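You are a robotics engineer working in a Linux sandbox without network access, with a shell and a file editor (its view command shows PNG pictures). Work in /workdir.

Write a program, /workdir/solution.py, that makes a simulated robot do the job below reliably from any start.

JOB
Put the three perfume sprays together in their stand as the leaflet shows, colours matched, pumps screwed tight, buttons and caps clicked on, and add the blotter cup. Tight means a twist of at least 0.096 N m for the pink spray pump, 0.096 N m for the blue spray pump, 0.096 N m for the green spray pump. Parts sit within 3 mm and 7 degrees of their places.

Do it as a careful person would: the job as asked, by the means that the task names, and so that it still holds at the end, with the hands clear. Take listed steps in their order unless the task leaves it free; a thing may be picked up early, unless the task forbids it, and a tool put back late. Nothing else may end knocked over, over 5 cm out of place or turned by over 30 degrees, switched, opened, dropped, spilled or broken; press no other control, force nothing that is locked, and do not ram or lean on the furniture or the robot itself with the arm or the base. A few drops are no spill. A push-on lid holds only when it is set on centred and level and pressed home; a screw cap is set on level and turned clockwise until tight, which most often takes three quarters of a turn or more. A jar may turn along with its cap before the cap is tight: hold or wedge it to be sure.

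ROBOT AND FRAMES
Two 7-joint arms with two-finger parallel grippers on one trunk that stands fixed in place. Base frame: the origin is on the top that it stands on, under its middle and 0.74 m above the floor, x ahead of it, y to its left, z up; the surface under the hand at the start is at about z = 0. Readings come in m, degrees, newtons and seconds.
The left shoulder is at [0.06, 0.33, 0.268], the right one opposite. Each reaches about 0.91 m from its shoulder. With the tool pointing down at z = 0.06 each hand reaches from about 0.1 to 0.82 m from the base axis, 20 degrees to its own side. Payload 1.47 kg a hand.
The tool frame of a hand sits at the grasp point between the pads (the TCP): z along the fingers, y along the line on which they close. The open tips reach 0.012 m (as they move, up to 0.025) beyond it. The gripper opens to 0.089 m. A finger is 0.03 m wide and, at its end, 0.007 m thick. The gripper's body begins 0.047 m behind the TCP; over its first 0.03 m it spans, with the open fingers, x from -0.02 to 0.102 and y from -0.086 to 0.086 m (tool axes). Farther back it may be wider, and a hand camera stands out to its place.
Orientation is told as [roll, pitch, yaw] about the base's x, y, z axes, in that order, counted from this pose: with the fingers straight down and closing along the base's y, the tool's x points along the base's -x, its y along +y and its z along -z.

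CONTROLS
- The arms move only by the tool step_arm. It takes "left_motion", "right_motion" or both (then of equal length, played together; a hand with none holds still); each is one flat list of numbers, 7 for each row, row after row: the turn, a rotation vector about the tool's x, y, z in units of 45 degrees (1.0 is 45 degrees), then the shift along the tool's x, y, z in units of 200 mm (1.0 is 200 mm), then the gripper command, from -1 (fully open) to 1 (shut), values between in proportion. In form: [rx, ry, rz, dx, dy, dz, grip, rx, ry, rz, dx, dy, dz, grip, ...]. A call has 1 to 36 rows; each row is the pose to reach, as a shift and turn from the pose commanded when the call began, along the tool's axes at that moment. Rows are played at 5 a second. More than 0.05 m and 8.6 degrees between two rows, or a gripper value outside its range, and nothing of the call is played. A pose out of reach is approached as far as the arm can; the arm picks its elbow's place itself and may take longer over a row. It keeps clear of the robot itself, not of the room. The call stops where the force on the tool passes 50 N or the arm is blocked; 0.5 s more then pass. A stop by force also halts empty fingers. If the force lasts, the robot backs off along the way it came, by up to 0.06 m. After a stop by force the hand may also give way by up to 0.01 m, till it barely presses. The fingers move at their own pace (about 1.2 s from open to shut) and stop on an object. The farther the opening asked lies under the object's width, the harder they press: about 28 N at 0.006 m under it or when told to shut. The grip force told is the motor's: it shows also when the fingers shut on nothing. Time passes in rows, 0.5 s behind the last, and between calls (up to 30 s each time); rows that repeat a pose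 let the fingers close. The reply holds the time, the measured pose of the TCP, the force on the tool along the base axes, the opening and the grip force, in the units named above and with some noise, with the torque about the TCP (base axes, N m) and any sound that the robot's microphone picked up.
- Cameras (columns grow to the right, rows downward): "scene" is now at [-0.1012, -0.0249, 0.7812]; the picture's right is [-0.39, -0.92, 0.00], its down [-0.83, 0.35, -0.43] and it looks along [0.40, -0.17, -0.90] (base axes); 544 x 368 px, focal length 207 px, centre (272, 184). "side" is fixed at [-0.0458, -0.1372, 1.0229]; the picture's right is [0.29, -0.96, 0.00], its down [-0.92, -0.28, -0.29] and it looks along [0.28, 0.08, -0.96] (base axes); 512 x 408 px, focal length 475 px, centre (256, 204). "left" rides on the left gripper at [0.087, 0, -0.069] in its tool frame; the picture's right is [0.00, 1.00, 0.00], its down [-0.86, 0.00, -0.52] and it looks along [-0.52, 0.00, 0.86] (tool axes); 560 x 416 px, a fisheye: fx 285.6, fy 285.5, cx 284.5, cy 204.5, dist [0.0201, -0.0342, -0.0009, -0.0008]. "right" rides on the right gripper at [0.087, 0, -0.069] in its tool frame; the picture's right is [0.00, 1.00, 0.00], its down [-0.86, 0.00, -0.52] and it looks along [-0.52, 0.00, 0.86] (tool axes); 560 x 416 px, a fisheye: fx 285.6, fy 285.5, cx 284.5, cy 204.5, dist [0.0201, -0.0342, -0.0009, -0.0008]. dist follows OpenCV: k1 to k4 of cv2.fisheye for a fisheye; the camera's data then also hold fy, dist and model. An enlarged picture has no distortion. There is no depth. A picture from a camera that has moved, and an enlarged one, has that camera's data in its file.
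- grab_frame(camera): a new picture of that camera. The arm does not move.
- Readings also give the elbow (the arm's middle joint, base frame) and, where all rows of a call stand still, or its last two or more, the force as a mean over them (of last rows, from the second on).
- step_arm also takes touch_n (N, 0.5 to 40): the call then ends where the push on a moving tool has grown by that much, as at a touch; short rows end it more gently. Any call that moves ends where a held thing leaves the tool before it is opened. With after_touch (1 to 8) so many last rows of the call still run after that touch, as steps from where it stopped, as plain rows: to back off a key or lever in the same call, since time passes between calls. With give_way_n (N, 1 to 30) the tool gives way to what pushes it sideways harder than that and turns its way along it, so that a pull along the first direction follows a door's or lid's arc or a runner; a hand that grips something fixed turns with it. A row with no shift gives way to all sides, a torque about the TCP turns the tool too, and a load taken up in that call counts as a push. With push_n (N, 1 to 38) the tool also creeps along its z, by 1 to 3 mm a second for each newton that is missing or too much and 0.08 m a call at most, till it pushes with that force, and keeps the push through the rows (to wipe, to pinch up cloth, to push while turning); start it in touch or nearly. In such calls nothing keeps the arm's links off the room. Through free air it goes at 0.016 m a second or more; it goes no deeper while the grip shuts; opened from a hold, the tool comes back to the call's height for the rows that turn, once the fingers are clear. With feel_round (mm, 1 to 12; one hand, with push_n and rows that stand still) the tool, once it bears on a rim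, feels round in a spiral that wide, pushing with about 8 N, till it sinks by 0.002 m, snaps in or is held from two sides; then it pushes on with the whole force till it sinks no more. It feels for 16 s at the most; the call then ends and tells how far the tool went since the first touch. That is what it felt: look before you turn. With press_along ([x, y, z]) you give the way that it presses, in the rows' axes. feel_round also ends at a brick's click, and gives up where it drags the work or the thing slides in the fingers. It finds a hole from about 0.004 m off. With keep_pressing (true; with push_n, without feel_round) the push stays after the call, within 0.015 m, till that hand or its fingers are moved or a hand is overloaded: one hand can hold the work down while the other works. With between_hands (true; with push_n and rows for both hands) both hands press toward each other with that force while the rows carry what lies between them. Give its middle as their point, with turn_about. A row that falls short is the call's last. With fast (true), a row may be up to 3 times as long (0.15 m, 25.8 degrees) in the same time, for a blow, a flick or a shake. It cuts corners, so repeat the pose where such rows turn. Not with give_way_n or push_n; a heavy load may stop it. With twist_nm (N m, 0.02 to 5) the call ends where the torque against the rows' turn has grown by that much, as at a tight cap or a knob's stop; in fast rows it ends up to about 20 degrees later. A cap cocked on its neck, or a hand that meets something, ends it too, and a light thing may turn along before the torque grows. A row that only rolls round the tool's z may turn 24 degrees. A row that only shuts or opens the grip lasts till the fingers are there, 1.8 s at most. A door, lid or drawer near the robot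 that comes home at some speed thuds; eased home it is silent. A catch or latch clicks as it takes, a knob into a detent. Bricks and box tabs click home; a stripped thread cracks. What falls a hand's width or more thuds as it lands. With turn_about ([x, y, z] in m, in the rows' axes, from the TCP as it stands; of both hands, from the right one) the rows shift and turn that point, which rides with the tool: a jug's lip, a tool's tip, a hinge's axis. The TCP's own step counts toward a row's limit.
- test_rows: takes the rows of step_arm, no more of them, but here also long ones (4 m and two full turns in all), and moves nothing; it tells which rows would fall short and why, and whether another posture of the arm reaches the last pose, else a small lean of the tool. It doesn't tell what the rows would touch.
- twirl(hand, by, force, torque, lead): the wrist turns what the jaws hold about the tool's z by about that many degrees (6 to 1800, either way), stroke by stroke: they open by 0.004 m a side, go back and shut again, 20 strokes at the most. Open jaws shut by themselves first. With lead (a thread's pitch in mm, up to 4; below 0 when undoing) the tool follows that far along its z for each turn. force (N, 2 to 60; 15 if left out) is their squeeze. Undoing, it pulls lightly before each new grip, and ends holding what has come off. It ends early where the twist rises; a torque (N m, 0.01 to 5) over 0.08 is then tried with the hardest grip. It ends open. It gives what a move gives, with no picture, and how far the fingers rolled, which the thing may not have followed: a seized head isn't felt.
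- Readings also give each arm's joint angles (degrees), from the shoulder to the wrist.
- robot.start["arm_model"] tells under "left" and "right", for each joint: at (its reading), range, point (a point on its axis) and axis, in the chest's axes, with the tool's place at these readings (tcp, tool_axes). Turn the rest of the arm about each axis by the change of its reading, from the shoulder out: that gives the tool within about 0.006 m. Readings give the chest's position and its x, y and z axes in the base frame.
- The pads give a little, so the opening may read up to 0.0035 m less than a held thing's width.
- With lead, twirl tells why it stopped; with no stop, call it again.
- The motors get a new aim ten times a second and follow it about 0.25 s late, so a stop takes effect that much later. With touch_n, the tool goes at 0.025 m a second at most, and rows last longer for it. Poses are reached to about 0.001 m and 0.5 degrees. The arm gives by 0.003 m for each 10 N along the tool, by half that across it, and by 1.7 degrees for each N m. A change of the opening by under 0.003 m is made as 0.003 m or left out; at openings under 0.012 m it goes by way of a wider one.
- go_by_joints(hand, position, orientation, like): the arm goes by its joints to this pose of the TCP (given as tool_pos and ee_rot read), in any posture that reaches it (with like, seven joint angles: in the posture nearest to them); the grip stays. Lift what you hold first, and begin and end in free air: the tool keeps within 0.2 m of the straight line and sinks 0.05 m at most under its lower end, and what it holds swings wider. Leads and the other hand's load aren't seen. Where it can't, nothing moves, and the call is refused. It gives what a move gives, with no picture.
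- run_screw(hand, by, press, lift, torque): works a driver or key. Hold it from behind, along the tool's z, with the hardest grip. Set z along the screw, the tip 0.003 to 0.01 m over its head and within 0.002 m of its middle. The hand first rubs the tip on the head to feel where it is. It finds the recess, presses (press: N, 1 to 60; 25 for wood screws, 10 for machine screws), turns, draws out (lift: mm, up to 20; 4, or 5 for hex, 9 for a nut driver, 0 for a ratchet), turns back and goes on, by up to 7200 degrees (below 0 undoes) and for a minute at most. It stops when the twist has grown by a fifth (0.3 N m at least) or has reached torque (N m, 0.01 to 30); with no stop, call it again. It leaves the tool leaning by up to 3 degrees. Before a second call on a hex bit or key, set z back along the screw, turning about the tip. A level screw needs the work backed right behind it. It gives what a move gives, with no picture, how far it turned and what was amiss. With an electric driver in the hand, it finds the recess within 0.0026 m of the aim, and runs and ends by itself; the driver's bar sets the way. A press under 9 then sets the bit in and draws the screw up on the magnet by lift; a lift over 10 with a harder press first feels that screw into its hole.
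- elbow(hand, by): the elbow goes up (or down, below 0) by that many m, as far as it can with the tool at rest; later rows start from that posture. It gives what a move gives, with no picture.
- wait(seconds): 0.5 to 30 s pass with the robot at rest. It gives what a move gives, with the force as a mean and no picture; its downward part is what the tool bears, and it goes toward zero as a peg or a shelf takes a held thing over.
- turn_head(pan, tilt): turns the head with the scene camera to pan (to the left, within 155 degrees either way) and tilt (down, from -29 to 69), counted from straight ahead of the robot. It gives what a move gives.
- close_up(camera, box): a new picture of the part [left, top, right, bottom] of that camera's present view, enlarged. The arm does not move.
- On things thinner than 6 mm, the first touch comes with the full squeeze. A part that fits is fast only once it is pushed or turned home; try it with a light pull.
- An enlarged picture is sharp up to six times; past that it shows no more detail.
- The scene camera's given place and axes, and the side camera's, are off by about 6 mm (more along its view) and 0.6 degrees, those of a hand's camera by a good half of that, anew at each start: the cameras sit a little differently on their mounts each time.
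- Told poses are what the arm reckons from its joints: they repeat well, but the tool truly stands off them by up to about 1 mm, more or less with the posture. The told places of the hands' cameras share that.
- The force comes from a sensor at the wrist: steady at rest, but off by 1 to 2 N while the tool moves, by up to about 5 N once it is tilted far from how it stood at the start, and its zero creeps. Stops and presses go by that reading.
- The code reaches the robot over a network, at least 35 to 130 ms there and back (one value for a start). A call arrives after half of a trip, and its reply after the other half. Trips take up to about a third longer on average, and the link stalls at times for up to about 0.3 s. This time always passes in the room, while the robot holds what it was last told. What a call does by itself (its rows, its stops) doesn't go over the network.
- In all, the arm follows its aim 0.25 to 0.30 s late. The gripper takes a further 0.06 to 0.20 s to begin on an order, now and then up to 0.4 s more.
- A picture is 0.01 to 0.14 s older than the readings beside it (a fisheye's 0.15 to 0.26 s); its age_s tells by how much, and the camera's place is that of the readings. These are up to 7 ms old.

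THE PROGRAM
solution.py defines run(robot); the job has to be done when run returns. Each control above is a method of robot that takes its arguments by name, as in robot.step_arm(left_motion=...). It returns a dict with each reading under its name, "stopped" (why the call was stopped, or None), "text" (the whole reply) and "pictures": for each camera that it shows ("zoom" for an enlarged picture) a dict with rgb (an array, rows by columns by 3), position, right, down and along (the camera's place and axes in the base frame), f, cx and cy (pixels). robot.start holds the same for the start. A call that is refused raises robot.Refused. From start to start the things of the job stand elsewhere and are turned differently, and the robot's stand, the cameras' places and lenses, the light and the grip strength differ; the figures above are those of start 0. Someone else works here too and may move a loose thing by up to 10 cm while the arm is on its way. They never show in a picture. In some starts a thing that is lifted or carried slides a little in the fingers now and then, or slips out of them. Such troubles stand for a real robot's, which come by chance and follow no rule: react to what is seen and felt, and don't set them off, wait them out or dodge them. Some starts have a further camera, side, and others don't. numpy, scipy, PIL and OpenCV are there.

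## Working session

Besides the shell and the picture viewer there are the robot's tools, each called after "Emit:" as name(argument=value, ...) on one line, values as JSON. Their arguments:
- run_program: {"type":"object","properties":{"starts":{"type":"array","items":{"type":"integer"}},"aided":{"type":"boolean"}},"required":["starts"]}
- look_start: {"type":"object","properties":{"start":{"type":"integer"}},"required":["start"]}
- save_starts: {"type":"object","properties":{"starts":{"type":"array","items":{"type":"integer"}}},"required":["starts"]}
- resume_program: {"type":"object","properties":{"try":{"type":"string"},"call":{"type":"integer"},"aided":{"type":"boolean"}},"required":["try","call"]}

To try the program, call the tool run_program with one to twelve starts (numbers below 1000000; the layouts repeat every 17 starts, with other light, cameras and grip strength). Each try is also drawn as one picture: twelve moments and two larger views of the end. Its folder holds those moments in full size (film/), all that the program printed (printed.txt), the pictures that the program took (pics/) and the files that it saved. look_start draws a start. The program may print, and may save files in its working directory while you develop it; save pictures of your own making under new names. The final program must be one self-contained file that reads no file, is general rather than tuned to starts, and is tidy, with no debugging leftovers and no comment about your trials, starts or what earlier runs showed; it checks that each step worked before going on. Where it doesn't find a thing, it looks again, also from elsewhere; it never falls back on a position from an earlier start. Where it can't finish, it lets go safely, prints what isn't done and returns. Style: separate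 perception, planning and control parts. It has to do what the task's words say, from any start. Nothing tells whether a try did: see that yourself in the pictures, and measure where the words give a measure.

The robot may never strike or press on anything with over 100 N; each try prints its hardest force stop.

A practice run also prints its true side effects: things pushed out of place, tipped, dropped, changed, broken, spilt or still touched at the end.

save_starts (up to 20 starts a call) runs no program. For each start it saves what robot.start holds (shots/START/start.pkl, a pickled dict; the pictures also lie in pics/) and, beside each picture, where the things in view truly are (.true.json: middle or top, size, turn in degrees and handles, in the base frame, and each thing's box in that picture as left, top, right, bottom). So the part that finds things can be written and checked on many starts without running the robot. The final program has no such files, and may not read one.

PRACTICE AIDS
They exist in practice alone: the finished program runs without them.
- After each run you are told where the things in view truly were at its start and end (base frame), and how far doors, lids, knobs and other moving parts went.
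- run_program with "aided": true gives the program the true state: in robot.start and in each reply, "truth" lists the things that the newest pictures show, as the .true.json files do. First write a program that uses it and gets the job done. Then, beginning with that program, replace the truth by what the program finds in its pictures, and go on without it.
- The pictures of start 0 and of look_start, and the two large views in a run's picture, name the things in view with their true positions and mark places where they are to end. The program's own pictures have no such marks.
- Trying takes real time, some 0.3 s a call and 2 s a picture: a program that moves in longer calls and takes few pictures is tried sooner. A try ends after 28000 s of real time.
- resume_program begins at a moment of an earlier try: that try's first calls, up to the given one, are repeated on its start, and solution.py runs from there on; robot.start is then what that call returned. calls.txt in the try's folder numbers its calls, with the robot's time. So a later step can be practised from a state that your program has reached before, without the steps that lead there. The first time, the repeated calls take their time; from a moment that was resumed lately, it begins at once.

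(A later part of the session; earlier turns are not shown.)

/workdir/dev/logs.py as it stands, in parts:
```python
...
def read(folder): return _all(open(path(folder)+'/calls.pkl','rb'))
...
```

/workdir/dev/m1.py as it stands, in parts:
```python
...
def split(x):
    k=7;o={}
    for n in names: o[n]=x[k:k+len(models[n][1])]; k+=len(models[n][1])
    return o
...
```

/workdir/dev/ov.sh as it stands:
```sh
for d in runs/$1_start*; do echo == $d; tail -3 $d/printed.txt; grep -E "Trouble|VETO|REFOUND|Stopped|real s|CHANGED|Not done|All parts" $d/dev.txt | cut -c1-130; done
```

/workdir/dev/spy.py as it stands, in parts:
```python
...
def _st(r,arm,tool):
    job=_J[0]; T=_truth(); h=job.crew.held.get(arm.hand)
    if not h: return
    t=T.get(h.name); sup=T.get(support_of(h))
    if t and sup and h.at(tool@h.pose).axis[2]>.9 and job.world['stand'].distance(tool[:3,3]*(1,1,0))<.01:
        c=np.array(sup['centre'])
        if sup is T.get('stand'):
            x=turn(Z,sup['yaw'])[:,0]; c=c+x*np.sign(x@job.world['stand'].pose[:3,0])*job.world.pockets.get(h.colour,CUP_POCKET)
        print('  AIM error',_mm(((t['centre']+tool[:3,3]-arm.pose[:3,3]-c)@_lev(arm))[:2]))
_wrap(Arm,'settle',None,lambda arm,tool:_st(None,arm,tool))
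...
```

Emit:
run_program(starts=[101,102,103,104], aided=true)

```text
start 101: the program ran to its end; ended at 1475 s after 853 calls; force stops 0; side effects: none; picture: runs/051_start101/film.png
truly, at the start (base frame, m): marble perfume stand middle [0.318, 0.002, 0.014], turned -88.0 degrees; pink perfume bottle middle [0.172, 0.192, 0.031], turned -6.0 degrees; blue perfume bottle middle [0.44, 0.153, 0.031], turned -173.0 degrees; green perfume bottle middle [0.426, 0.101, 0.031], turned -42.0 degrees; blotter cup middle [0.303, -0.292, 0.042], turned 160.0 degrees; pink spray pump middle [0.325, -0.36, 0.012], turned 73.0 degrees; pink spray button middle [0.09, -0.168, 0.007], turned -151.0 degrees; pink spray cap middle [0.123, 0.021, 0.014], turned -142.0 degrees; blue spray pump middle [0.219, -0.08, 0.012], turned -6.0 degrees; blue spray button middle [0.191, 0.115, 0.007], turned -136.0 degrees; blue spray cap middle [0.205, 0.374, 0.014], turned 172.0 degrees; green spray pump middle [0.155, -0.157, 0.012], turned -80.0 degrees; green spray button middle [0.25, -0.282, 0.007], turned 109.0 degrees; green spray cap middle [0.394, 0.244, 0.014], turned -73.0 degrees; powder brush middle [0.445, -0.417, 0.034], turned -90.0 degrees; orange eyeshadow pan middle [0.372, -0.384, 0.008], turned -90.0 degrees
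truly, at the end (base frame, m): marble perfume stand middle [0.318, 0.002, 0.014], turned -88.0 degrees; pink perfume bottle middle [0.315, 0.094, 0.043], turned 92.0 degrees; blue perfume bottle middle [0.317, 0.033, 0.043], turned 92.0 degrees; green perfume bottle middle [0.319, -0.029, 0.043], turned -88.0 degrees; blotter cup middle [0.321, -0.092, 0.054], turned 177.0 degrees; pink spray pump middle [0.315, 0.094, 0.062], turned 42.0 degrees; pink spray button middle [0.315, 0.094, 0.092], turned 74.0 degrees; pink spray cap middle [0.315, 0.094, 0.091], turned -155.0 degrees; blue spray pump middle [0.317, 0.033, 0.062], turned 51.0 degrees; blue spray button middle [0.317, 0.033, 0.092], turned -150.0 degrees; blue spray cap middle [0.317, 0.033, 0.091], turned 99.0 degrees; green spray pump middle [0.319, -0.029, 0.062], turned -120.0 degrees; green spray button middle [0.319, -0.029, 0.092], turned -129.0 degrees; green spray cap middle [0.319, -0.029, 0.091], turned -86.0 degrees; stepped side middle [0.215, 0.725, 0.083], turned -90.0 degrees; stepped side middle [0.215, 0.77, 0.083], turned -90.0 degrees

start 102: the program ran to its end; ended at 1539 s after 944 calls; force stops 0; side effects: none; picture: runs/051_start102/film.png
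truly, at the start (base frame, m): marble perfume stand middle [0.264, -0.039, 0.014], turned -91.0 degrees; pink perfume bottle middle [0.17, 0.154, 0.031], turned -72.0 degrees; blue perfume bottle middle [0.189, 0.094, 0.031], turned 40.0 degrees; green perfume bottle middle [0.359, 0.217, 0.031], turned 145.0 degrees; blotter cup middle [0.155, -0.216, 0.042], turned 121.0 degrees; pink spray pump middle [0.391, -0.346, 0.012], turned 102.0 degrees; pink spray button middle [0.436, -0.032, 0.007], turned 153.0 degrees; pink spray cap middle [0.386, 0.026, 0.014], turned 84.0 degrees; blue spray pump middle [0.165, 0.019, 0.012], turned 129.0 degrees; blue spray button middle [0.186, -0.17, 0.007], turned -105.0 degrees; blue spray cap middle [0.153, 0.252, 0.014], turned 29.0 degrees; green spray pump middle [0.184, -0.286, 0.012], turned 33.0 degrees; green spray button middle [0.307, -0.391, 0.007], turned 161.0 degrees; green spray cap middle [0.454, 0.251, 0.014], turned -77.0 degrees; perfume spray leaflet middle [0.571, -0.009, 0.133], turned -86.0 degrees; powder brush middle [0.445, -0.467, 0.034], turned -90.0 degrees
truly, at the end (base frame, m): marble perfume stand middle [0.264, -0.039, 0.014], turned -91.0 degrees; pink perfume bottle middle [0.265, 0.053, 0.043], turned -91.0 degrees; blue perfume bottle middle [0.264, -0.008, 0.043], turned 89.0 degrees; green perfume bottle middle [0.264, -0.071, 0.043], turned 89.0 degrees; blotter cup middle [0.263, -0.133, 0.054], turned 61.0 degrees; pink spray pump middle [0.265, 0.053, 0.062], turned -52.0 degrees; pink spray button middle [0.265, 0.053, 0.092], turned -119.0 degrees; pink spray cap middle [0.265, 0.053, 0.091], turned 83.0 degrees; blue spray pump middle [0.264, -0.008, 0.062], turned 47.0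 degrees; blue spray button middle [0.264, -0.008, 0.092], turned -77.0 degrees; blue spray cap middle [0.264, -0.008, 0.091], turned 118.0 degrees; green spray pump middle [0.264, -0.071, 0.062], turned -31.0 degrees; green spray button middle [0.264, -0.071, 0.092], turned -170.0 degrees; green spray cap middle [0.264, -0.071, 0.091], turned 147.0 degrees; stepped side middle [0.215, 0.675, 0.083], turned -90.0 degrees; stepped side middle [0.215, 0.72, 0.083], turned -90.0 degrees

start 103: the program ran to its end; ended at 1579 s after 926 calls; force stops 0; side effects: none; picture: runs/051_start103/film.png
truly, at the start (base frame, m): marble perfume stand middle [0.325, -0.145, 0.014], turned -90.0 degrees; pink perfume bottle middle [0.424, -0.275, 0.031], turned -89.0 degrees; blue perfume bottle middle [0.413, -0.161, 0.031], turned -125.0 degrees; green perfume bottle middle [0.237, -0.03, 0.031], turned -108.0 degrees; blotter cup middle [0.186, -0.393, 0.042], turned -177.0 degrees; pink spray pump middle [0.229, -0.276, 0.012], turned -7.0 degrees; pink spray button middle [0.206, 0.053, 0.007], turned 24.0 degrees; pink spray cap middle [0.359, 0.091, 0.014], turned 67.0 degrees; blue spray pump middle [0.258, -0.204, 0.012], turned 111.0 degrees; blue spray button middle [0.165, -0.252, 0.007], turned 133.0 degrees; blue spray cap middle [0.156, 0.007, 0.014], turned -74.0 degrees; green spray pump middle [0.176, -0.081, 0.012], turned 56.0 degrees; green spray button middle [0.156, 0.075, 0.007], turned 98.0 degrees; green spray cap middle [0.358, 0.211, 0.014], turned -6.0 degrees; powder brush middle [0.445, -0.567, 0.034], turned -90.0 degrees; orange eyeshadow pan middle [0.372, -0.534, 0.008], turned -90.0 degrees
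truly, at the end (base frame, m): marble perfume stand middle [0.325, -0.145, 0.014], turned -90.0 degrees; pink perfume bottle middle [0.325, -0.052, 0.043], turned -90.0 degrees; blue perfume bottle middle [0.325, -0.114, 0.043], turned -90.0 degrees; green perfume bottle middle [0.325, -0.176, 0.043], turned -90.0 degrees; blotter cup middle [0.325, -0.239, 0.054], turned -177.0 degrees; pink spray pump middle [0.325, -0.052, 0.062], turned -132.0 degrees; pink spray button middle [0.325, -0.052, 0.093], turned -6.0 degrees; pink spray cap middle [0.325, -0.052, 0.091], turned 52.0 degrees; blue spray pump middle [0.325, -0.114, 0.062], turned 177.0 degrees; blue spray button middle [0.325, -0.114, 0.093], turned 57.0 degrees; blue spray cap middle [0.325, -0.114, 0.091], turned -89.0 degrees; green spray pump middle [0.325, -0.176, 0.062], turned 165.0 degrees; green spray button middle [0.325, -0.176, 0.092], turned 55.0 degrees; green spray cap middle [0.325, -0.176, 0.091], turned -36.0 degrees; stepped side middle [0.215, 0.62, 0.083], turned -90.0 degrees; stepped side middle [0.215, 0.575, 0.083], turned -90.0 degrees

start 104: the program ran to its end; ended at 1464 s after 856 calls; force stops 0; side effects: none; picture: runs/051_start104/film.png
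truly, at the start (base frame, m): marble perfume stand middle [0.325, -0.045, 0.014], turned -90.0 degrees; pink perfume bottle middle [0.431, 0.061, 0.031], turned -103.0 degrees; blue perfume bottle middle [0.403, -0.021, 0.031], turned 170.0 degrees; green perfume bottle middle [0.271, 0.133, 0.031], turned -141.0 degrees; blotter cup middle [0.451, -0.331, 0.042], turned -82.0 degrees; pink spray pump middle [0.263, -0.043, 0.012], turned -95.0 degrees; pink spray button middle [0.264, 0.041, 0.007], turned -156.0 degrees; pink spray cap middle [0.442, -0.072, 0.014], turned 90.0 degrees; blue spray pump middle [0.177, -0.084, 0.012], turned -169.0 degrees; blue spray button middle [0.4, -0.149, 0.007], turned -93.0 degrees; blue spray cap middle [0.217, -0.021, 0.014], turned -82.0 degrees; green spray pump middle [0.172, -0.009, 0.012], turned -14.0 degrees; green spray button middle [0.168, -0.146, 0.007], turned 67.0 degrees; green spray cap middle [0.181, 0.076, 0.014], turned 116.0 degrees; perfume spray leaflet middle [0.576, 0.063, 0.133], turned -89.0 degrees; pump holder middle [0.32, -0.24, 0.025], turned -90.0 degrees
truly, at the end (base frame, m): marble perfume stand middle [0.325, -0.045, 0.014], turned -90.0 degrees; pink perfume bottle middle [0.325, 0.048, 0.043], turned 90.0 degrees; blue perfume bottle middle [0.325, -0.014, 0.043], turned 90.0 degrees; green perfume bottle middle [0.325, -0.076, 0.043], turned -90.0 degrees; blotter cup middle [0.326, -0.138, 0.054], turned -22.0 degrees; pink spray pump middle [0.325, 0.048, 0.062], turned 22.0 degrees; pink spray button middle [0.325, 0.048, 0.092], turned 114.0 degrees; pink spray cap middle [0.325, 0.048, 0.091], turned -165.0 degrees; blue spray pump middle [0.325, -0.014, 0.062], turned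 -75.0 degrees; blue spray button middle [0.325, -0.014, 0.092], turned -63.0 degrees; blue spray cap middle [0.325, -0.014, 0.091], turned -67.0 degrees; green spray pump middle [0.325, -0.076, 0.062], turned 22.0 degrees; green spray button middle [0.325, -0.076, 0.092], turned 81.0 degrees; green spray cap middle [0.325, -0.076, 0.091], turned 86.0 degrees; stepped side middle [0.215, 0.675, 0.083], turned -90.0 degrees; tester stand sign middle [0.215, 0.63, 0.039], turned -180.0 degrees
```

```bash
cd /workdir; sh dev/ov.sh 051; for d in runs/051_start*; do echo $d; grep -c "twirl False" $d/dev.txt; grep "AIM" $d/dev.txt | tr '\n' ' ' | sed 's/  AIM error//g' | cut -c1-600; echo; done
```

```text
== runs/051_start101
[485]   VETO [False, True] row 33: the arm would meet the other arm; short by 0.023 m and 0.0 deg
[491]   VETO [False, True] row 33: the arm would meet the other arm; short by 0.03 m and 0.0 degr
[493]   VETO [False, True] row 33: the arm would meet the other arm; short by 0.023 m and 0.0 deg
[576] Trouble: the pink button is not seen on its seat.
[582] REFOUND pink button [0.314 0.095 0.092] [ 0. -0.  1.] ([0.315, 0.095, 0.092], 0)
[741]   VETO [True, False] row 21: the arm is stretched; short by 0.021 m and 3.0 degrees; anothe
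[817]   VETO [True, False] row 22: the arm is stretched; short by 0.021 m and 2.0 degrees; anothe
[853] All parts are fitted.
[853] real s 2468 cpu 315 MB 735 {'step_arm': 1214, 'test_rows': 205, 'close_up': 241, 'go_by_joints': 51, 'twirl': 394}
== runs/051_start102
[374] Trouble: the stand is 5 mm and 0 degrees off where it was.
[444] Trouble: the stand is 5 mm and 0 degrees off where it was.
[763] Trouble: the green button is not seen on its seat.
[768] REFOUND green button [ 0.263 -0.07   0.092] [ 0. -0.  1.] ([0.263, -0.07, 0.092], 0)
[944] All parts are fitted.
[944] real s 2558 cpu 261 MB 744 {'step_arm': 1331, 'test_rows': 208, 'go_by_joints': 55, 'close_up': 263, 'twirl': 399}
== runs/051_start103
[731]   VETO [True, False] row 18: the arm is stretched; short by 0.042 m and 7.0 degrees; anothe
[736]   VETO [False, True] row 14: the arm is stretched; short by 0.164 m and 40.0 degrees; anoth
[738]   VETO [False, True] row 14: the arm is stretched; short by 0.159 m and 38.0 degrees; anoth
[746] Trouble: the cup is not seen where it was.
[887] REFOUND cup [ 0.186 -0.392  0.041] [-0. -0.  1.] ([0.186, -0.393, 0.042], 0)
[926] All parts are fitted.
[926] real s 2618 cpu 336 MB 736 {'step_arm': 1257, 'test_rows': 228, 'go_by_joints': 67, 'close_up': 262, 'twirl': 415}
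== runs/051_start104
[341]   VETO [False, True] row 33: the arm would meet the other arm; short by 0.034 m and 0.0 deg
[347]   VETO [False, True] row 33: the arm would meet the other arm; short by 0.054 m and 0.0 deg
[349]   VETO [False, True] row 33: the arm would meet the other arm; short by 0.028 m and 0.0 deg
[351]   VETO [False, True] row 33: the arm is stretched; short by 0.033 m and 0.0 degrees; anothe
[424]   VETO [False, True] row 33: the arm would meet the other arm; short by 0.011 m and 0.0 deg
[429]   VETO [False, True] row 33: the arm would meet the robot's body; short by 0.008 m and 0.0 
[592] Trouble: the blue button is not seen where it was.
[636] REFOUND blue button [ 0.443 -0.219  0.007] [-0.  0.  1.] ([0.443, -0.219, 0.007], 0)
[856] All parts are fitted.
[856] real s 2448 cpu 310 MB 734 {'step_arm': 1205, 'test_rows': 215, 'close_up': 241, 'go_by_joints': 45, 'twirl': 378}
runs/051_start101
2
[254]  [-0.7,0.5] [282]  [0.0,0.1] [306]  [-0.0,0.3] [354]  [-0.7,-0.4] [434]  [-0.8,-0.2] [514]  [-0.1,0.6] [558]  [0.2,-1.1] [633]  [0.8,-0.4] [643]  [1.1,0.7] [684]  [0.2,-0.3] [723]  [0.1,-0.7] [765]  [0.1,0.2] [798]  [-0.1,0.2] [840]  [1.1,-0.1] 

runs/051_start102
2
[248]  [-0.6,-0.7] [272]  [0.1,-0.8] [297]  [0.0,-0.1] [356]  [0.7,-4.2] [569]  [-2.2,-0.5] [618]  [-1.3,0.4] [657]  [0.1,0.2] [694]  [0.7,0.2] [704]  [1.6,0.4] [744]  [0.4,-0.4] [814]  [-0.5,0.6] [852]  [0.4,0.6] [893]  [-0.0,0.1] [924]  [2.0,-0.0] 

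runs/051_start103
2
[246]  [-0.6,0.3] [272]  [0.4,-0.5] [296]  [0.5,0.3] [354]  [-2.3,0.7] [428]  [-0.5,-0.9] [471]  [-1.1,-0.4] [520]  [-0.3,0.1] [566]  [-0.2,0.3] [612]  [0.1,1.0] [651]  [0.9,0.1] [681]  [-0.3,0.1] [713]  [0.8,-0.0] [907]  [0.9,-0.2] 

runs/051_start104
2
[246]  [0.1,0.9] [272]  [0.3,0.1] [305]  [0.7,1.5] [395]  [-0.3,-0.3] [452]  [-1.1,-0.3] [522]  [0.4,0.1] [564]  [-0.0,0.6] [655]  [0.5,-0.3] [705]  [0.4,0.3] [746]  [0.6,-0.6] [778]  [0.1,1.0] [816]  [-0.2,0.3] [846]  [0.8,0.6] 
```

```bash
cd /workdir && for d in runs/051_start*; do echo $d; grep -E "twirl|insp .* pump" $d/dev.txt | cut -c1-200; done; sed -n '/^\[3[0-9][0-9]\]/p;/^\[4[0-9][0-9]\]/p;/^\[5[0-3][0-9]\]/p' runs/051_start102/dev.txt | cut -c1-200
```

```text
runs/051_start101
[359]   insp pink pump 0.64 0.99 0.99 [0.0,0.0,7.0] err [0.4,0.5,0.4]
[363]   insp pink pump 0.94 0.99 1.00 [0.0,0.0,6.5] err [0.4,0.5,-0.1]
[371]   twirl False t: 496.0
[372]   twirl True t: 518.7
[375]   insp pink pump 1.00 1.00 0.98 [0.0,0.0,-0.0] err [-0.6,0.5,-0.6]
[439]   insp blue pump 0.64 0.99 0.99 [0.0,0.0,7.0] err [0.5,0.6,0.4]
[443]   insp blue pump 0.92 0.98 0.98 [0.0,0.0,6.5] err [0.5,0.6,-0.1]
[451]   twirl False t: 750.0
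[452]   twirl True t: 770.7
[455]   insp blue pump 0.99 0.99 0.99 [0.0,0.0,0.5] err [-0.5,0.6,-0.1]
[519]   insp green pump 0.89 0.92 0.93 [0.0,0.0,6.5] err [-0.3,-0.4,-0.1]
[524]   insp green pump 0.93 0.99 1.00 [0.0,0.0,6.0] err [-0.3,-0.4,-0.6]
[532]   twirl True t: 1005.3
[535]   insp green pump 1.00 0.99 0.97 [0.0,0.0,-0.0] err [-0.3,-0.4,-0.6]
[853] real s 2468 cpu 315 MB 735 {'step_arm': 1214, 'test_rows': 205, 'close_up': 241, 'go_by_joints': 51, 'twirl': 394}
runs/051_start102
[367]   insp pink pump 0.20 0.40 0.99 [0.0,0.0,7.0] err [-0.6,-2.3,-1.6]
[371]   insp pink pump 0.76 0.79 0.81 [0.0,0.0,-0.0] err [-0.6,-2.3,-8.6]
[441]   insp pink pump 0.68 0.14 1.00 [0.0,0.0,7.0] err [-0.5,-2.3,-1.6]
[510]   insp pink pump 0.59 0.14 1.00 [-0.0,0.0,7.0] err [-0.5,-2.4,-1.6]
[518]   twirl False t: 681.9
[519]   twirl True t: 705.9
[522]   insp pink pump 1.00 1.00 0.99 [0.0,0.0,-0.0] err [-0.5,-0.4,-0.6]
[574]   insp blue pump 0.59 1.00 1.00 [0.0,0.0,6.5] err [-0.3,-0.3,-0.1]
[578]   insp blue pump 0.93 0.99 1.00 [-0.0,0.0,6.0] err [-0.3,-0.3,-0.6]
[586]   twirl False t: 906.8
[587]   twirl True t: 929.4
[590]   insp blue pump 0.99 0.98 0.97 [0.0,0.0,0.5] err [-0.3,-0.3,-0.1]
[623]   insp green pump 0.37 0.59 0.55 [-0.0,0.0,4.5] err [-0.0,-0.3,-2.1]
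[627]   insp green pump 0.92 0.99 0.99 [-0.0,0.0,4.5] err [-0.0,-0.3,-2.1]
[635]   twirl True t: 1109.7
[638]   insp green pump 1.00 0.99 0.97 [0.0,0.0,0.5] err [-0.0,-0.3,-0.1]
[944] real s 2558 cpu 261 MB 744 {'step_arm': 1331, 'test_rows': 208, 'go_by_joints': 55, 'close_up': 263, 'twirl': 399}
runs/051_start103
[361]   insp pink pump 0.15 0.27 0.88 [-0.0,-0.0,7.0] err [-0.4,0.4,0.4]
[366]   insp pink pump 0.99 1.00 0.99 [0.0,0.0,6.5] err [-0.4,0.4,-0.1]
[374]   twirl False t: 534.9
[375]   twirl True t: 557.0
[378]   insp pink pump 1.00 1.00 0.96 [-0.0,0.0,2.0] err [-0.4,0.4,1.4]
[433]   insp blue pump 0.47 0.71 0.71 [-0.0,0.0,5.5] err [-0.3,0.4,-1.1]
[438]   insp blue pump 0.56 0.57 0.58 [-0.0,0.0,4.5] err [-0.3,0.4,-2.1]
[446]   twirl True t: 772.0
[449]   insp blue pump 1.00 1.00 0.98 [-0.0,-0.0,1.0] err [-0.3,0.4,0.4]
[476]   insp green pump 0.98 0.99 0.99 [0.0,0.0,6.0] err [-0.2,0.4,-0.6]
[481]   insp green pump 0.85 0.88 0.89 [0.0,0.0,4.5] err [-0.2,0.4,-2.1]
[489]   twirl False t: 905.5
[490]   twirl True t: 927.4
[493]   insp green pump 0.70 0.70 0.68 [0.0,0.0,-0.0] err [-0.2,0.4,-0.6]
[926] real s 2618 cpu 336 MB 736 {'step_arm': 1257, 'test_rows': 228, 'go_by_joints': 67, 'close_up': 262, 'twirl': 415}
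runs/051_start104
[400]   insp pink pump 0.59 0.99 1.00 [-0.0,0.0,7.0] err [-0.0,0.4,0.5]
[404]   insp pink pump 0.94 0.99 1.00 [-0.0,0.0,6.5] err [-0.0,0.4,-0.0]
[412]   twirl False t: 595.0
[413]   twirl True t: 615.8
[416]   insp pink pump 1.00 0.99 0.97 [0.0,0.0,-0.0] err [-0.0,0.4,-0.5]
[457]   insp blue pump 0.88 0.91 0.92 [0.0,0.0,5.5] err [-1.0,0.4,-1.0]
[462]   insp blue pump 0.92 0.99 1.00 [0.0,0.0,4.5] err [-1.0,0.4,-2.0]
[470]   twirl True t: 788.2
[473]   insp blue pump 0.99 1.00 0.98 [-0.0,0.0,0.5] err [-0.0,0.4,-0.0]
[527]   insp green pump 0.65 1.00 1.00 [0.0,0.0,7.0] err [-0.0,-0.6,0.5]
[531]   insp green pump 0.92 0.99 0.99 [0.0,0.0,6.0] err [-0.0,-0.6,-0.5]
[539]   twirl False t: 989.1
[540]   twirl True t: 1010.3
[543]   insp green pump 0.99 0.98 0.98 [0.0,0.0,-0.0] err [-0.0,0.4,-0.5]
[856] real s 2448 cpu 310 MB 734 {'step_arm': 1205, 'test_rows': 215, 'close_up': 241, 'go_by_joints': 45, 'twirl': 378}
[308]   push 10.0 11.5 over floor 1.1
[311]   insp green bottle 0.84 0.84 0.86 [0.0,-0.0,0.0] err [-0.1,-0.3,-0.5]
[311] PLAN pink pump right 0.4 fam0/90 w24 u0 v10 to[0.297 0.23  0.012] | c0.2 tilt0 cam12 o38 e1 l1 | c0.2 tilt0 cam-60 o38 e1 l1 t None
[316]   meas pink pump a0.99/181 [0.5,0.4,0.1]
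[318]   meas pink pump a0.97/189 [0.5,0.3,0.1]
[320]   meas pink pump a0.90/183 [0.5,0.3,0.1]
[322]   hold w23.5  truth-belief [-0.6,-0.6,-0.2] tilt 90 vs 90
[324]   hold w23.5  truth-belief [-0.7,-0.4,-0.5] tilt 90 vs 90
[328]   hold w23.5  truth-belief [0.4,1.0,-0.0] tilt 90 vs 90
[332]   feel True short by [0.3,-0.6,1.1] F [1.3 0.5 2.1]
[334] PLAN pink pump right 4.5 fam0/-30 w24 u-6 v3 to[0.264 0.054 0.07 ] | c2.0 tilt60 cam120 o38 e1 l1 | c1.1 tilt30 cam29 o38 e1 l1 t 368.3
[341]   meas pink pump a0.98/185 [-0.6,0.2,0.1]
[343]   meas pink pump a0.98/185 [-0.6,0.3,0.1]
[345]   meas pink pump a0.89/186 [-0.5,0.4,0.1]
[347]   hold w23.5  truth-belief [0.4,-0.9,0.4] tilt 90 vs 90
[349]   hold w23.5  truth-belief [0.4,-0.8,0.2] tilt 90 vs 90
[353]   meas stand a0.84/119 [1.1,-3.3,-0.0]
[355]   meas stand a0.85/66 [1.3,-3.5,-0.0]
[356]   hold w23.5  truth-belief [-0.2,-0.5,-0.1] tilt 0 vs 0
[356]   AIM error [0.7,-4.2]
[360]   feel True short by [0.1,0.5,4.7] F [-0.   0.9  0.7]
[364]   push 10.0 10.6 over floor 3.6
[367]   insp pink pump 0.20 0.40 0.99 [0.0,0.0,7.0] err [-0.6,-2.3,-1.6]
[367] VISIT pink pump right c0.2 tilt0 cam59 o38 e1 l1
[371]   insp pink pump 0.76 0.79 0.81 [0.0,0.0,-0.0] err [-0.6,-2.3,-8.6]
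[374] Trouble: the stand is 5 mm and 0 degrees off where it was.
[437] VISIT pink pump right c0.8 tilt0 cam104 o38 e1 l1
[441]   insp pink pump 0.68 0.14 1.00 [0.0,0.0,7.0] err [-0.5,-2.3,-1.6]
[444] Trouble: the stand is 5 mm and 0 degrees off where it was.
[506] VISIT pink pump right c0.2 tilt0 cam14 o38 e1 l1
[510]   insp pink pump 0.59 0.14 1.00 [-0.0,0.0,7.0] err [-0.5,-2.4,-1.6]
[513]   meas stand a0.99/127 [-0.2,0.0,-0.0]
[515]   meas stand a0.98/111 [-0.2,0.1,0.0]
[517]   meas stand a0.97/95 [-0.2,0.1,0.0]
[518]   twirl False t: 681.9
[519]   twirl True t: 705.9
[522]   insp pink pump 1.00 1.00 0.99 [0.0,0.0,-0.0] err [-0.5,-0.4,-0.6]
[522] PLAN blue pump right 0.3 fam0/-90 w24 u0 v10 to[0.297 0.23  0.012] | c0.2 tilt0 cam-51 o38 e1 l1 | c0.0 tilt0 cam120 o38 e1 l1 t None
[528]   meas blue pump a0.99/168 [-0.3,-0.8,0.1]
[530]   meas blue pump a0.94/155 [-0.2,-0.7,0.1]
[532]   meas blue pump a0.94/145 [-0.2,-0.6,0.1]
[534]   hold w23.5  truth-belief [0.4,0.9,0.1] tilt 90 vs 90
[536]   hold w23.5  truth-belief [0.1,0.7,-0.2] tilt 90 vs 90
```

```bash
cd /workdir && cat src/30_view.py src/35_fit.py
```

```text
# ----------------------------------------------------------------------------
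# Perception: pictures, colours and outlines
# ----------------------------------------------------------------------------

def ramp(value, low, high):
    return np.clip((value - low) / (high - low), 0, 1)


def camera_pose(picture):
    return frame(nearest_axes(np.column_stack([picture[key] for key in ("right", "down", "along")])),
                 picture["position"])


def log_tones(rgb):
    """Log red/green, log blue/green and log brightness."""
    log = np.log(rgb.astype(np.float32) + 4)
    return log[..., 0] - log[..., 1], log[..., 2] - log[..., 1], log.mean(axis=2)


def table_tone(rgb, usual):
    """The tones of the wooden table in a picture. With the camera's usual ones known, it is told apart more sharply."""
    (red, blue, light), spread = (usual, (0.07, 0.09)) if usual else ((0.25, -0.35, np.log(130)), (0.17, 0.2))
    tones = log_tones(rgb[::4, ::4])
    wood = (np.abs(tones[0] - red) < spread[0]) & (np.abs(tones[1] - blue) < spread[1]) & (tones[2] > np.log(55))
    return [float(np.median(tone[wood])) for tone in tones] if wood.mean() > 0.03 else [red, blue, light]


class View:
    """An undistorted picture with its camera. Colours are judged against the table's."""

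    def __init__(self, picture, hand, tool, mount, opening, usual_tone):
        self.rgb = np.asarray(picture["rgb"])
        self.f = picture["f"]
        self.middle = np.array([picture["cx"], picture["cy"]]) - 0.5
        self.size = np.array(self.rgb.shape[1::-1])
        self.table = table_tone(self.rgb, usual_tone)
        self.hand, self.tool, self.opening = hand, tool, opening
        self.blockers = [gripper_at(tool, opening)]
        self.set_mount(mount)

    def set_mount(self, mount):
        self.camera = self.tool @ mount
        self.to_camera, self.eye = inverse(self.camera), self.camera[:3, 3]

    def project(self, points):
        local = transform(self.to_camera, points)
        return self.middle + self.f * local[..., :2] / np.maximum(local[..., 2:], 1e-3)

    def depth(self, points):
        return transform(self.to_camera, points)[..., 2]

    def shows(self, points, border=2):
        pixels = self.project(points)
        return ((pixels > border) & (pixels < self.size - 1 - border)).all(axis=-1)

    def ray(self, pixel):
        return unit(self.camera[:3, :3] @ np.append((np.asarray(pixel) - self.middle) / self.f, 1))

    def plane_map(self, plane):
        """Homography from (x, y, 1) in the given frame to the picture."""
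        lens = np.array([[self.f, 0, self.middle[0]], [0, self.f, self.middle[1]], [0, 0, 1]])
        return lens @ (self.to_camera @ plane)[:3, [0, 1, 3]]

    @staticmethod
    def sample(image, pixels):
        flat = np.asarray(pixels, np.float32).reshape(-1, pixels.shape[-2], 2)
        values = cv2.remap(image, flat, None, cv2.INTER_LINEAR, borderMode=cv2.BORDER_REPLICATE)
        return values.reshape(pixels.shape[:-1] + image.shape[2:])

    def paint_over(self, image, thing, value, margin):
        """Fill the thing's silhouette, grown by a margin in pixels."""
        for solid in thing.solids:
            points = transform(thing.pose, solid.skin(0.008))
            points = points[self.depth(points) > 0.025]
            if len(points) > 2:
                hull = cv2.convexHull(self.project(points).round().astype(np.int32))
                cv2.fillConvexPoly(image, hull, value)
                cv2.polylines(image, [hull], True, value, 2 * margin + 1)

    def unblocked(self):
        """1 where the picture shows the room, 0 where the gripper is in the way."""
        mask = np.ones(self.rgb.shape[:2], np.uint8)
        for blocker in self.blockers:
            self.paint_over(mask, blocker, 0, 5)
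        return mask

    @functools.lru_cache(maxsize=20)
    def smooth(self):
        return cv2.GaussianBlur(self.rgb.astype(np.float32), (0, 0), 0.7)

    @functools.lru_cache(maxsize=20)
    def tones(self):
        return [tone - np.float32(level) for tone, level in zip(log_tones(self.smooth()), self.table)]

    @functools.lru_cache(maxsize=80)
    def score(self, paint):
        """How much each pixel looks like this paint: 0 for not at all, 1 for fully."""
        return PAINTS[paint](*self.tones()).astype(np.float32)

    def find_edges(self, pixels, normals, paint, reach):
        """Where the paint ends along each outward normal: offsets (px) and how clear the edge is."""
        step, side = 0.5, 6
        count = int(np.ceil(reach / step))
        along = np.arange(-count - side, count + side + 1) * step
        profile = self.sample(self.score(paint), pixels[:, None] + along[:, None] * normals[:, None])
        total = np.cumsum(profile, axis=1)
        at = np.arange(side, len(along) - side)
        drop = ((total[:, at - 1] - total[:, at - side]) - (total[:, at + side - 1] - total[:, at])) / (side - 1)
        best = np.argmax(drop * np.exp(-0.5 * (along[at] / (1.2 * reach)) ** 2), axis=1)
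        clarity = drop[np.arange(len(pixels)), best] * ((best > 0) & (best < len(at) - 1))
        offsets = along[at][best]
        window = np.arange(-side, side + 1) * step
        for _ in range(2):
            colours = self.sample(self.smooth(), pixels[:, None] + (offsets[:, None] + window)[..., None] * normals[:, None])
            inner, outer = colours[:, :2].mean(axis=1), colours[:, -2:].mean(axis=1)
            contrast = inner - outer
            share = np.einsum("nkc,nc->nk", colours - outer[:, None], contrast)
            share = np.clip(share / np.maximum((contrast ** 2).sum(axis=1), 1)[:, None], 0, 1)
            offsets = offsets + (share.sum(axis=1) - len(window) / 2) * step
        return offsets, clarity


def whiteness(red, blue):
    return 0.83 * blue - 0.55 * red


PAINTS = {
    "pink": lambda r, b, l: ramp(r + b, 0.25, 0.55) * ramp(r, -0.05, 0.1) * ramp(b - r, 0.62, 0.45)
    * ramp(b, -0.02, 0.1) * ramp(l, -1.7, -1.3),
    "blue": lambda r, b, l: ramp(r, 0.18, 0.05) * np.maximum(
        ramp(b - r, 0.65, 1.0) * ramp(b, 0.3, 0.5) * ramp(l, -2.2, -1.8),
        0.38 * ramp(b + 0.5 * r - 0.2 * np.clip(l, -0.8, 0.3), 0.24, 0.34) * ramp(l, -1.4, -1.1)),
    "green": lambda r, b, l: ramp(np.minimum(-r - 0.05, -r - b), 0.12, 0.42) * ramp(l, -2.2, -1.8),
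    "gold": lambda r, b, l: np.maximum(ramp(-b, 0.22, 0.48), 0.35 * ramp(-b, 0.06, 0.2)) * ramp(r, -0.22, -0.08),
    "white": lambda r, b, l: ramp(whiteness(r, b) + 0.3 * np.clip(l, -0.3, 0.5), 0.05, 0.3)
    * ramp(np.hypot(r + 0.16, b - 0.23), 0.4, 0.25) * ramp(l, -1.0, -0.6),
    "table": lambda r, b, l: ramp(np.hypot(r + 0.45 * b, 0.45 * (b - 0.45 * r) - 0.04 * l), 0.11, 0.06)
    * ramp(l, -0.85, -0.6) * ramp(l, 0.55, 0.4),
    "black": lambda r, b, l: ramp(l, -0.65, -1.15),
    "walnut": lambda r, b, l: ramp(r + 0.45 * b - 0.22 * np.clip(l, -0.5, 0.2), 0.04, 0.12)
    * ramp(r + b, 0.45, 0.3) * ramp(b, -0.5, -0.35) * ramp(r, -0.08, -0.02),
}
# Gold mirrors the colour that it stands on, and glares from above: there, the end of that colour tells more.
PAINTS.update({f"gold on {colour}": lambda *tones, colour=colour: 0.8 * PAINTS["gold"](*tones) + 1 - PAINTS[colour](*tones)
               for colour in COLOURS})


def silhouette(view, pose, solid):
    """The solid's outline in the picture: its corners in pixels and in the model's frame."""
    pixels = view.project(transform(pose, solid.vertices))
    order = cv2.convexHull(pixels.astype(np.float32), returnPoints=False)[:, 0]
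    return pixels[order], solid.vertices[order]


def outline_samples(view, pose, solid, count):
    """Model points spread along the solid's outline, with their outward normals in the picture."""
    pixels, corners = silhouette(view, pose, solid)
    sides = np.roll(pixels, -1, axis=0) - pixels
    lengths = np.linalg.norm(sides, axis=1) + 1e-9
    ends = np.cumsum(lengths)
    count = int(np.clip(ends[-1] / 2.5, 8, count))
    at = (np.arange(count) + 0.5) * ends[-1] / count
    k = np.searchsorted(ends, at)
    share = 1 - (ends[k] - at) / lengths[k]
    points = corners[k] + share[:, None] * (np.roll(corners, -1, axis=0)[k] - corners[k])
    normals = unit(sides[k] @ [[0, -1], [1, 0]])
    normals *= np.sign(((pixels[k] - pixels.mean(axis=0)) * normals).sum(axis=1))[:, None]
    return points, normals


# ----------------------------------------------------------------------------
# Perception: fitting models to pictures
# ----------------------------------------------------------------------------

def hidden(view, points, thing, skip=None, paint=None, margin=0.0012):
    """Which points the thing covers in this view, or backs with the same paint."""
    eye, local = transform(inverse(thing.pose), view.eye), transform(inverse(thing.pose), points)
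    lengths = np.linalg.norm(local - eye, axis=1)
    rays = (local - eye) / lengths[:, None]
    covered = np.zeros(len(points), bool)
    for solid in thing.solids:
        nearest = rays @ (solid.centre - eye)
        close = np.linalg.norm(eye + nearest[:, None] * rays - solid.centre, axis=1) < solid.radius + margin
        if solid is skip or not close.any():
            continue
        steps = nearest[close, None] + np.linspace(-1, 1, int(np.clip(solid.radius / 0.0012, 8, 48))) * solid.radius
        if paint is None or solid.paint != paint:
            steps = np.minimum(steps, lengths[close, None] - margin)
        steps = np.maximum(steps, 0.03)
        covered[close] |= solid.distance(eye + steps[..., None] * rays[close, None]).min(axis=1) < margin
    return covered


def visible_outline(view, thing, others):
    """For each painted solid: its paint, and the outline points and normals that the view can show."""
    blockers = [other for other in others + view.blockers if other.name != thing.name]
    for solid in thing.solids:
        if solid.paint is None:
            continue
        points, normals = outline_samples(view, thing.pose, solid, 160 if solid.radius > 0.05 else 70)
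        points = transform(thing.pose, points)
        margin = 0.0006 + 2 * np.linalg.norm(view.eye - thing.centre) / view.f
        keep = view.shows(points, 5) & ~hidden(view, points, thing, solid, solid.paint, margin)
        for other in blockers:
            if keep.any():
                keep[keep] = ~hidden(view, points[keep], other, None, solid.paint, margin)
        if keep.any():
            yield solid.paint, points[keep], normals[keep]


def edge_gaps(view, paint, points, normals, reach):
    """How far (m) the seen edge lies outside each point, how clear it is, and the way that it is measured."""
    depth = view.depth(points)
    scale = depth / view.f
    pixels = view.project(points)
    offsets, clarity = view.find_edges(pixels, normals, paint, np.clip(reach / np.median(scale), 2.5, 70))
    across = np.column_stack([normals, -((pixels - view.middle) * normals).sum(axis=1) / view.f])
    return offsets * scale, clarity, across @ view.camera[:3, :3].T, scale


def contrast(view, paint, points, normals, shifts, width):
    """For each shift of an outline: how much more of the paint lies inside it than outside, summed."""
    pixels = view.project(points + shifts[:, None])
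    across = normals * max(width * view.f / np.median(view.depth(points)), 1.5)
    return (view.sample(view.score(paint), pixels - across) - view.sample(view.score(paint), pixels + across)).sum(axis=1)


def slide_to_outline(thing, views, others, reach):
    """The thing shifted over the table, in coarse steps, to where its outline suits the views best."""
    shifts = lattice(reach, 0.003)
    merits = sum(contrast(view, paint, points, normals, shifts, 0.003)
                 for view in views for paint, points, normals in visible_outline(view, thing, others))
    return thing.at(shifted(thing.pose, shifts[np.argmax(merits - np.linalg.norm(shifts, axis=1))]))


def robust_step(slopes, gaps, weights, spreads, leeway, moved=0):
    """The change that best closes the gaps. Gaps far beyond their spreads count for little."""
    step = np.zeros(len(leeway))
    for _ in range(5):
        weighted = slopes.T * weights / (1 + ((gaps - slopes @ step) / spreads) ** 2)
        step = np.linalg.solve(weighted @ slopes + np.diag(leeway ** -2), weighted @ gaps - moved / leeway ** 2)
    return step


def nudged(pose, step, pivot):
    """The pose turned by step[3:] about the pivot and shifted by step[:3]."""
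    return frame(Rotation.from_rotvec(step[3:]).as_matrix(), pivot + step[:3]) @ shifted(pose, -pivot)


class Fit(collections.namedtuple("Fit", "pose agreement samples misfit")):
    def support(self):
        """The agreement, marked down where little of the outline is in view."""
        return self.agreement * ramp(self.samples, 0, 20)


def fit_thing(thing, views, others, shift, spin, reach, axes=np.eye(3)):
    """Move the model till its outline lies on the pictures' edges.

    shift (m) and spin (degrees) tell how far its place may be off, along and about the
    axes. The agreement is the share of the visible outline that has an edge close by;
    the misfit is the outline's mean distance from the edges, counted up to a millimetre.
    """
    leeway = np.concatenate([np.broadcast_to(shift, 3), np.radians(np.broadcast_to(spin, 3))]) + 1e-7
    pose, moved, agreeing = thing.pose, np.zeros(6), []
    for search in [max(reach * 0.55 ** k, 0.0015) for k in range(int(np.log(reach / 0.001) / 0.6) + 3)]:
        pivot = transform(pose, thing.solids[0].centre)
        slopes, gaps, weights, spreads, agreeing = [], [], [], [], []
        for view in views:
            for paint, points, normals in visible_outline(view, thing.at(pose), others):
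                gap, clarity, across, scale = edge_gaps(view, paint, points, normals, search)
                slopes.append(np.hstack([across @ axes, np.cross(points - pivot, across) @ axes]))
                gaps.append(gap)
                weights.append(ramp(clarity, 0.15, 0.5) / (0.0002 + 0.7 * scale) ** 2)
                spreads.append(np.maximum(0.35 * search, 0.7 * scale))
                agreeing.append((clarity > 0.2) * ramp(np.abs(gap) / (0.0003 + (0.8 + 0.002 * view.f) * scale), 1.6, 0.4))
        if not gaps:
            return Fit(pose, 0.0, 0, 0.001)
        step = robust_step(*map(np.concatenate, (slopes, gaps, weights, spreads)), leeway, moved)
        moved += step
        pose = nudged(pose, (step.reshape(2, 3) @ axes.T).ravel(), pivot)
    agreeing = np.concatenate(agreeing)
    return Fit(pose, agreeing.mean(), len(agreeing), np.minimum(np.abs(np.concatenate(gaps)), 0.001).mean())


def fit_slab(slab, views, others, shift):
    return fit_thing(slab, views, others, (shift, shift, 0), (0, 0, np.degrees(shift / 0.1)), 1.2 * shift)


def fit_part(part, views, others, shift, spin, rise=0.0):
    """Fit a part that rests on something level: it may have slid and, unless it is round from above, turned."""
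    turnable = part.kind == "bottle" or abs(part.axis[2]) < 0.9
    return fit_thing(part, views, others, (shift, shift, rise), (0, 0, spin * turnable), 1.2 * shift)


def fit_across(part, view, others, shift, spin=0.0):
    """Fit a part to one view, keeping its distance from the camera."""
    return fit_thing(part, [view], others, (shift, shift, 0), spin, 1.2 * shift, axes_along(part.centre - view.eye))


def fit_in_hand(part, view, others, way, knocked):
    """The held part's pose: as it was or, if the view shows it plainly, slid along the way. A knock may also have turned it."""
    def slide(pose, direction, reach):
        return fit_thing(part.at(pose), [view], others, (0, 0, reach), 0, reach, axes_along(direction))

    pads, pivot = view.tool[:3, :3], transform(part.pose, part.solids[0].centre)
    still = slide(part.pose, np.cross(pads[:, 1], pivot - view.eye), 0.002)
    if gap_between(still.pose, part.pose)[0] > 0.0009:
        still = fit_thing(part, [view], others, 0, 0, 0.001)
    if still.agreement > 0.85:
        return part.pose
    way = unit(way - pads[:, 1] * (way @ pads[:, 1]))
    slid = max((slide(shifted(part.pose, far * way), way, 0.003) for far in (0, 0.005, -0.005, 0.01)), key=Fit.support)
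    options = [(still.support() + 0.15, part.pose), (slid.support(), slid.pose)]
    for angle in (0, 15, -15) if knocked else ():
        guess = part.at(nudged(slid.pose, np.append(np.zeros(3), np.radians(angle) * pads[:, 1]), pivot))
        turned = fit_thing(guess, [view], others, (0.003, 0, 0.003), (0, 8, 0), 0.005, pads)
        options.append((turned.support() - 0.25, turned.pose))
    return max(options, key=lambda option: option[0])[1]


# Straight pieces of a finger's outline: two ends and the outward side, as (x, out from the pad, z from the tip).
FINGER_EDGES = np.array([
    [(0.016, 0.003, -0.00252), (0.016, 0.006, -0.00252), (0, 0, 1)],
    [(0.016, 0.00689, -0.005), (0.016, 0.00689, -0.015), (0, 1, 0)],
    [(0.00787, 0.0139, -0.016), (0.00787, 0.0139, -0.029), (0, 1, 0)],
    [(0.011, -0.0002, -0.00169), (-0.011, -0.0002, -0.00169), (0, -1, 0)],
    [(-0.01405, -0.0002, -0.005), (-0.01405, -0.0002, -0.033), (0, -1, 0)],
])


def finger_outline(view):
    """Points on both fingers' outlines, with their normals in the picture."""
    share = np.linspace(0, 1, 8)[:, None, None]
    start, end, outward = FINGER_EDGES.transpose(1, 0, 2)
    line = start + share * (end - start) + (0, view.opening / 2, fingertip(view.opening))
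    points, ahead, beside = (transform(view.tool, np.vstack([p.reshape(-1, 3), p.reshape(-1, 3) * (1, -1, 1)]))
                             for p in (line, line + 0.1 * (end - start), line + 0.001 * outward))
    pixels = view.project(points)
    normals = unit((view.project(ahead) - pixels) @ [[0, -1], [1, 0]])
    return points, normals * np.sign(((view.project(beside) - pixels) * normals).sum(axis=1))[:, None]


def fit_mount(views, mount):
    """The camera's true place on the gripper, from pictures of its own fingers, and how well they agree."""
    leeway = np.array([0.005] * 3 + [np.radians(0.4)] * 3)
    shifts, merits = lattice(0.015, 0.0015, 3), 0
    for view in views:
        view.set_mount(mount)
        merits = merits + contrast(view, "black", *finger_outline(view), -shifts @ view.tool[:3, :3].T, 0.0012)
    moved = np.append(shifts[np.argmax(merits)], np.zeros(3))
    mount = shifted(mount, moved[:3])
    for search in (0.002, 0.002, 0.001, 0.0007, 0.0005):
        slopes, gaps, clear = [], [], []
        for view in views:
            view.set_mount(mount)
            points, normals = finger_outline(view)
            gap, clarity, across, _ = edge_gaps(view, "black", points, normals, search)
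            slopes.append(-np.hstack([across @ view.tool[:3, :3], np.cross(points - view.eye, across) @ view.tool[:3, :3]]))
            gaps.append(gap)
            clear.append((clarity > 0.3) & view.shows(points, 5))
        slopes, gaps, clear = map(np.concatenate, (slopes, gaps, clear))
        step = robust_step(slopes, gaps, clear / 0.0001 ** 2, 0.25 * search, leeway, moved)
        moved += step
        mount = nudged(mount, step, mount[:3, 3])
    return mount, np.mean(clear & (np.abs(gaps) < 0.00015))


def refine_mount(views, mount, things, others):
    """The mount, turned about the fingertips so that one hand's views of the things agree best."""
    pivot = 0.012 * Z
    slopes, gaps, weights = [], [], []
    for view, (k, thing) in itertools.product(views, enumerate(things)):
        for paint, points, normals in visible_outline(view, thing, others) if view.shows(thing.centre) else []:
            gap, clarity, across, scale = edge_gaps(view, paint, points, normals, 0.003)
            slope = np.zeros((len(points), len(things) + 1, 3))
            slope[:, k] = across
            slope[:, -1] = -np.cross(points - transform(view.tool, pivot), across) @ view.tool[:3, :3]
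            slopes.append(slope.reshape(len(points), -1))
            gaps.append(gap)
            weights.append(ramp(clarity, 0.15, 0.5) / (0.002 + 2 * scale) ** 2)
    if not gaps:
        return mount
    leeway = np.array([0.003, 0.003, 0.0005] * len(things) + [np.radians(0.4)] * 3)
    step = robust_step(*map(np.concatenate, (slopes, gaps, weights)), 0.001, leeway)
    return nudged(mount, np.append(np.zeros(3), step[-3:]), pivot)
```

```bash
cd /workdir && export PYTHONPATH=dev:$PYTHONPATH OMP_NUM_THREADS=1; cat dev/logs.py; cat > dev/t51.py <<'E'
import sys,glob
from logs import read
for pat in sys.argv[1:]:
  for d in sorted(glob.glob(f'runs/{pat}_start*')):
    try: L=read(d+'/calls.pkl')
    except Exception as e: print(d,e); continue
    print(d)
    for k,(n,kw,r) in enumerate(L):
        if n=='twirl':
            t=[l for l in r['text'].splitlines() if not l.split(':')[0].startswith(('left','right','chest','head','t'))]
            h=kw['hand']
            print('  ',k,r['t'],r[h+'_tool_pos'],r[h+'_joint angles'][6],r['stopped'],t)
E
python3 dev/t51.py 051 049 | cut -c1-330
```

```text
"""read(folder) -> list of (name, kw, reply) ; states(folder) -> {call: state} ; Run(folder).view(k), .world(k), .truth(k)"""
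import pickle,gzip,cv2,numpy as np,sys,glob
sys.path.insert(0,'/workdir/dev')
def _all(f):
    out=[]
    try:
        while True: out.append(pickle.load(f))
    except EOFError: return out
def path(folder): return folder if '/' in folder else glob.glob('/workdir/runs/'+folder+'*')[0]
def read(folder): return _all(open(path(folder)+'/calls.pkl','rb'))
def states(folder): return dict(_all(gzip.open(path(folder)+'/states.pkl.gz','rb')))
def full(r):
    if not isinstance(r,dict) or not r.get('pictures'): return r
    return {**r,'pictures':{k:{**p,'rgb':cv2.imdecode(np.frombuffer(p['rgb'],np.uint8),1)[...,::-1].copy()} for k,p in r['pictures'].items()}}
class Run:
    def __init__(s,folder,first=None):
        from replay import load
        s.m=load(); s.log=read(folder); s.states=states(folder); s.start=full((read(first) if first else s.log)[0][2])
        s.chains={k:s.m.Chain(s.start,k) for k in s.m.HANDS}
    def state(s,k): return s.states[max([j for j in s.states if j<=k] or [min(s.states)])]
    def world(s,k):
        m,t=s.m,s.state(k); w=m.World([c.shoulder for c in s.chains.values()])
        w.things={n:m.Thing(*v) for n,v in t['things'].items()}; w.last_seen={n:m.Thing(*v) for n,v in t['last'].items()}
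        w.pockets,w.back,w.clutter=t['pockets'],t['back'],m.Clutter(t['heights'].astype(float)); return w
    def readings(s,k): return next(x[2] for x in s.log[k::-1] if isinstance(x[2],dict) and 'left_grip_width' in x[2])
    def view(s,k):
        m=s.m; n,kw,rep=s.log[k]; hand=kw['camera']; pic=full(rep)['pictures']['zoom']; mount,told,tone=s.state(k)['arms'][hand][:3]
        return m.View(pic,hand,m.camera_pose(pic)@m.inverse(m.frame(m.nearest_axes(told[:3,:3]),told[:3,3])),mount,s.readings(k)[hand+'_grip_width'],tone)
    def looks(s,a,b): return [k for k in range(a,min(b,len(s.log))) if s.log[k][0]=='close_up']
    def truth(s,k):
        from data import short
        return {short(t['name']):t for t in s.log[k][2].get('truth') or []}
runs/051_start101 [Errno 20] Not a directory: 'runs/051_start101/calls.pkl/calls.pkl'
runs/051_start102 [Errno 20] Not a directory: 'runs/051_start102/calls.pkl/calls.pkl'
runs/051_start103 [Errno 20] Not a directory: 'runs/051_start103/calls.pkl/calls.pkl'
runs/051_start104 [Errno 20] Not a directory: 'runs/051_start104/calls.pkl/calls.pkl'
runs/049_start24 [Errno 20] Not a directory: 'runs/049_start24/calls.pkl/calls.pkl'
runs/049_start32 [Errno 20] Not a directory: 'runs/049_start32/calls.pkl/calls.pkl'
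runs/049_start33 [Errno 20] Not a directory: 'runs/049_start33/calls.pkl/calls.pkl'
runs/049_start41 [Errno 20] Not a directory: 'runs/049_start41/calls.pkl/calls.pkl'
```

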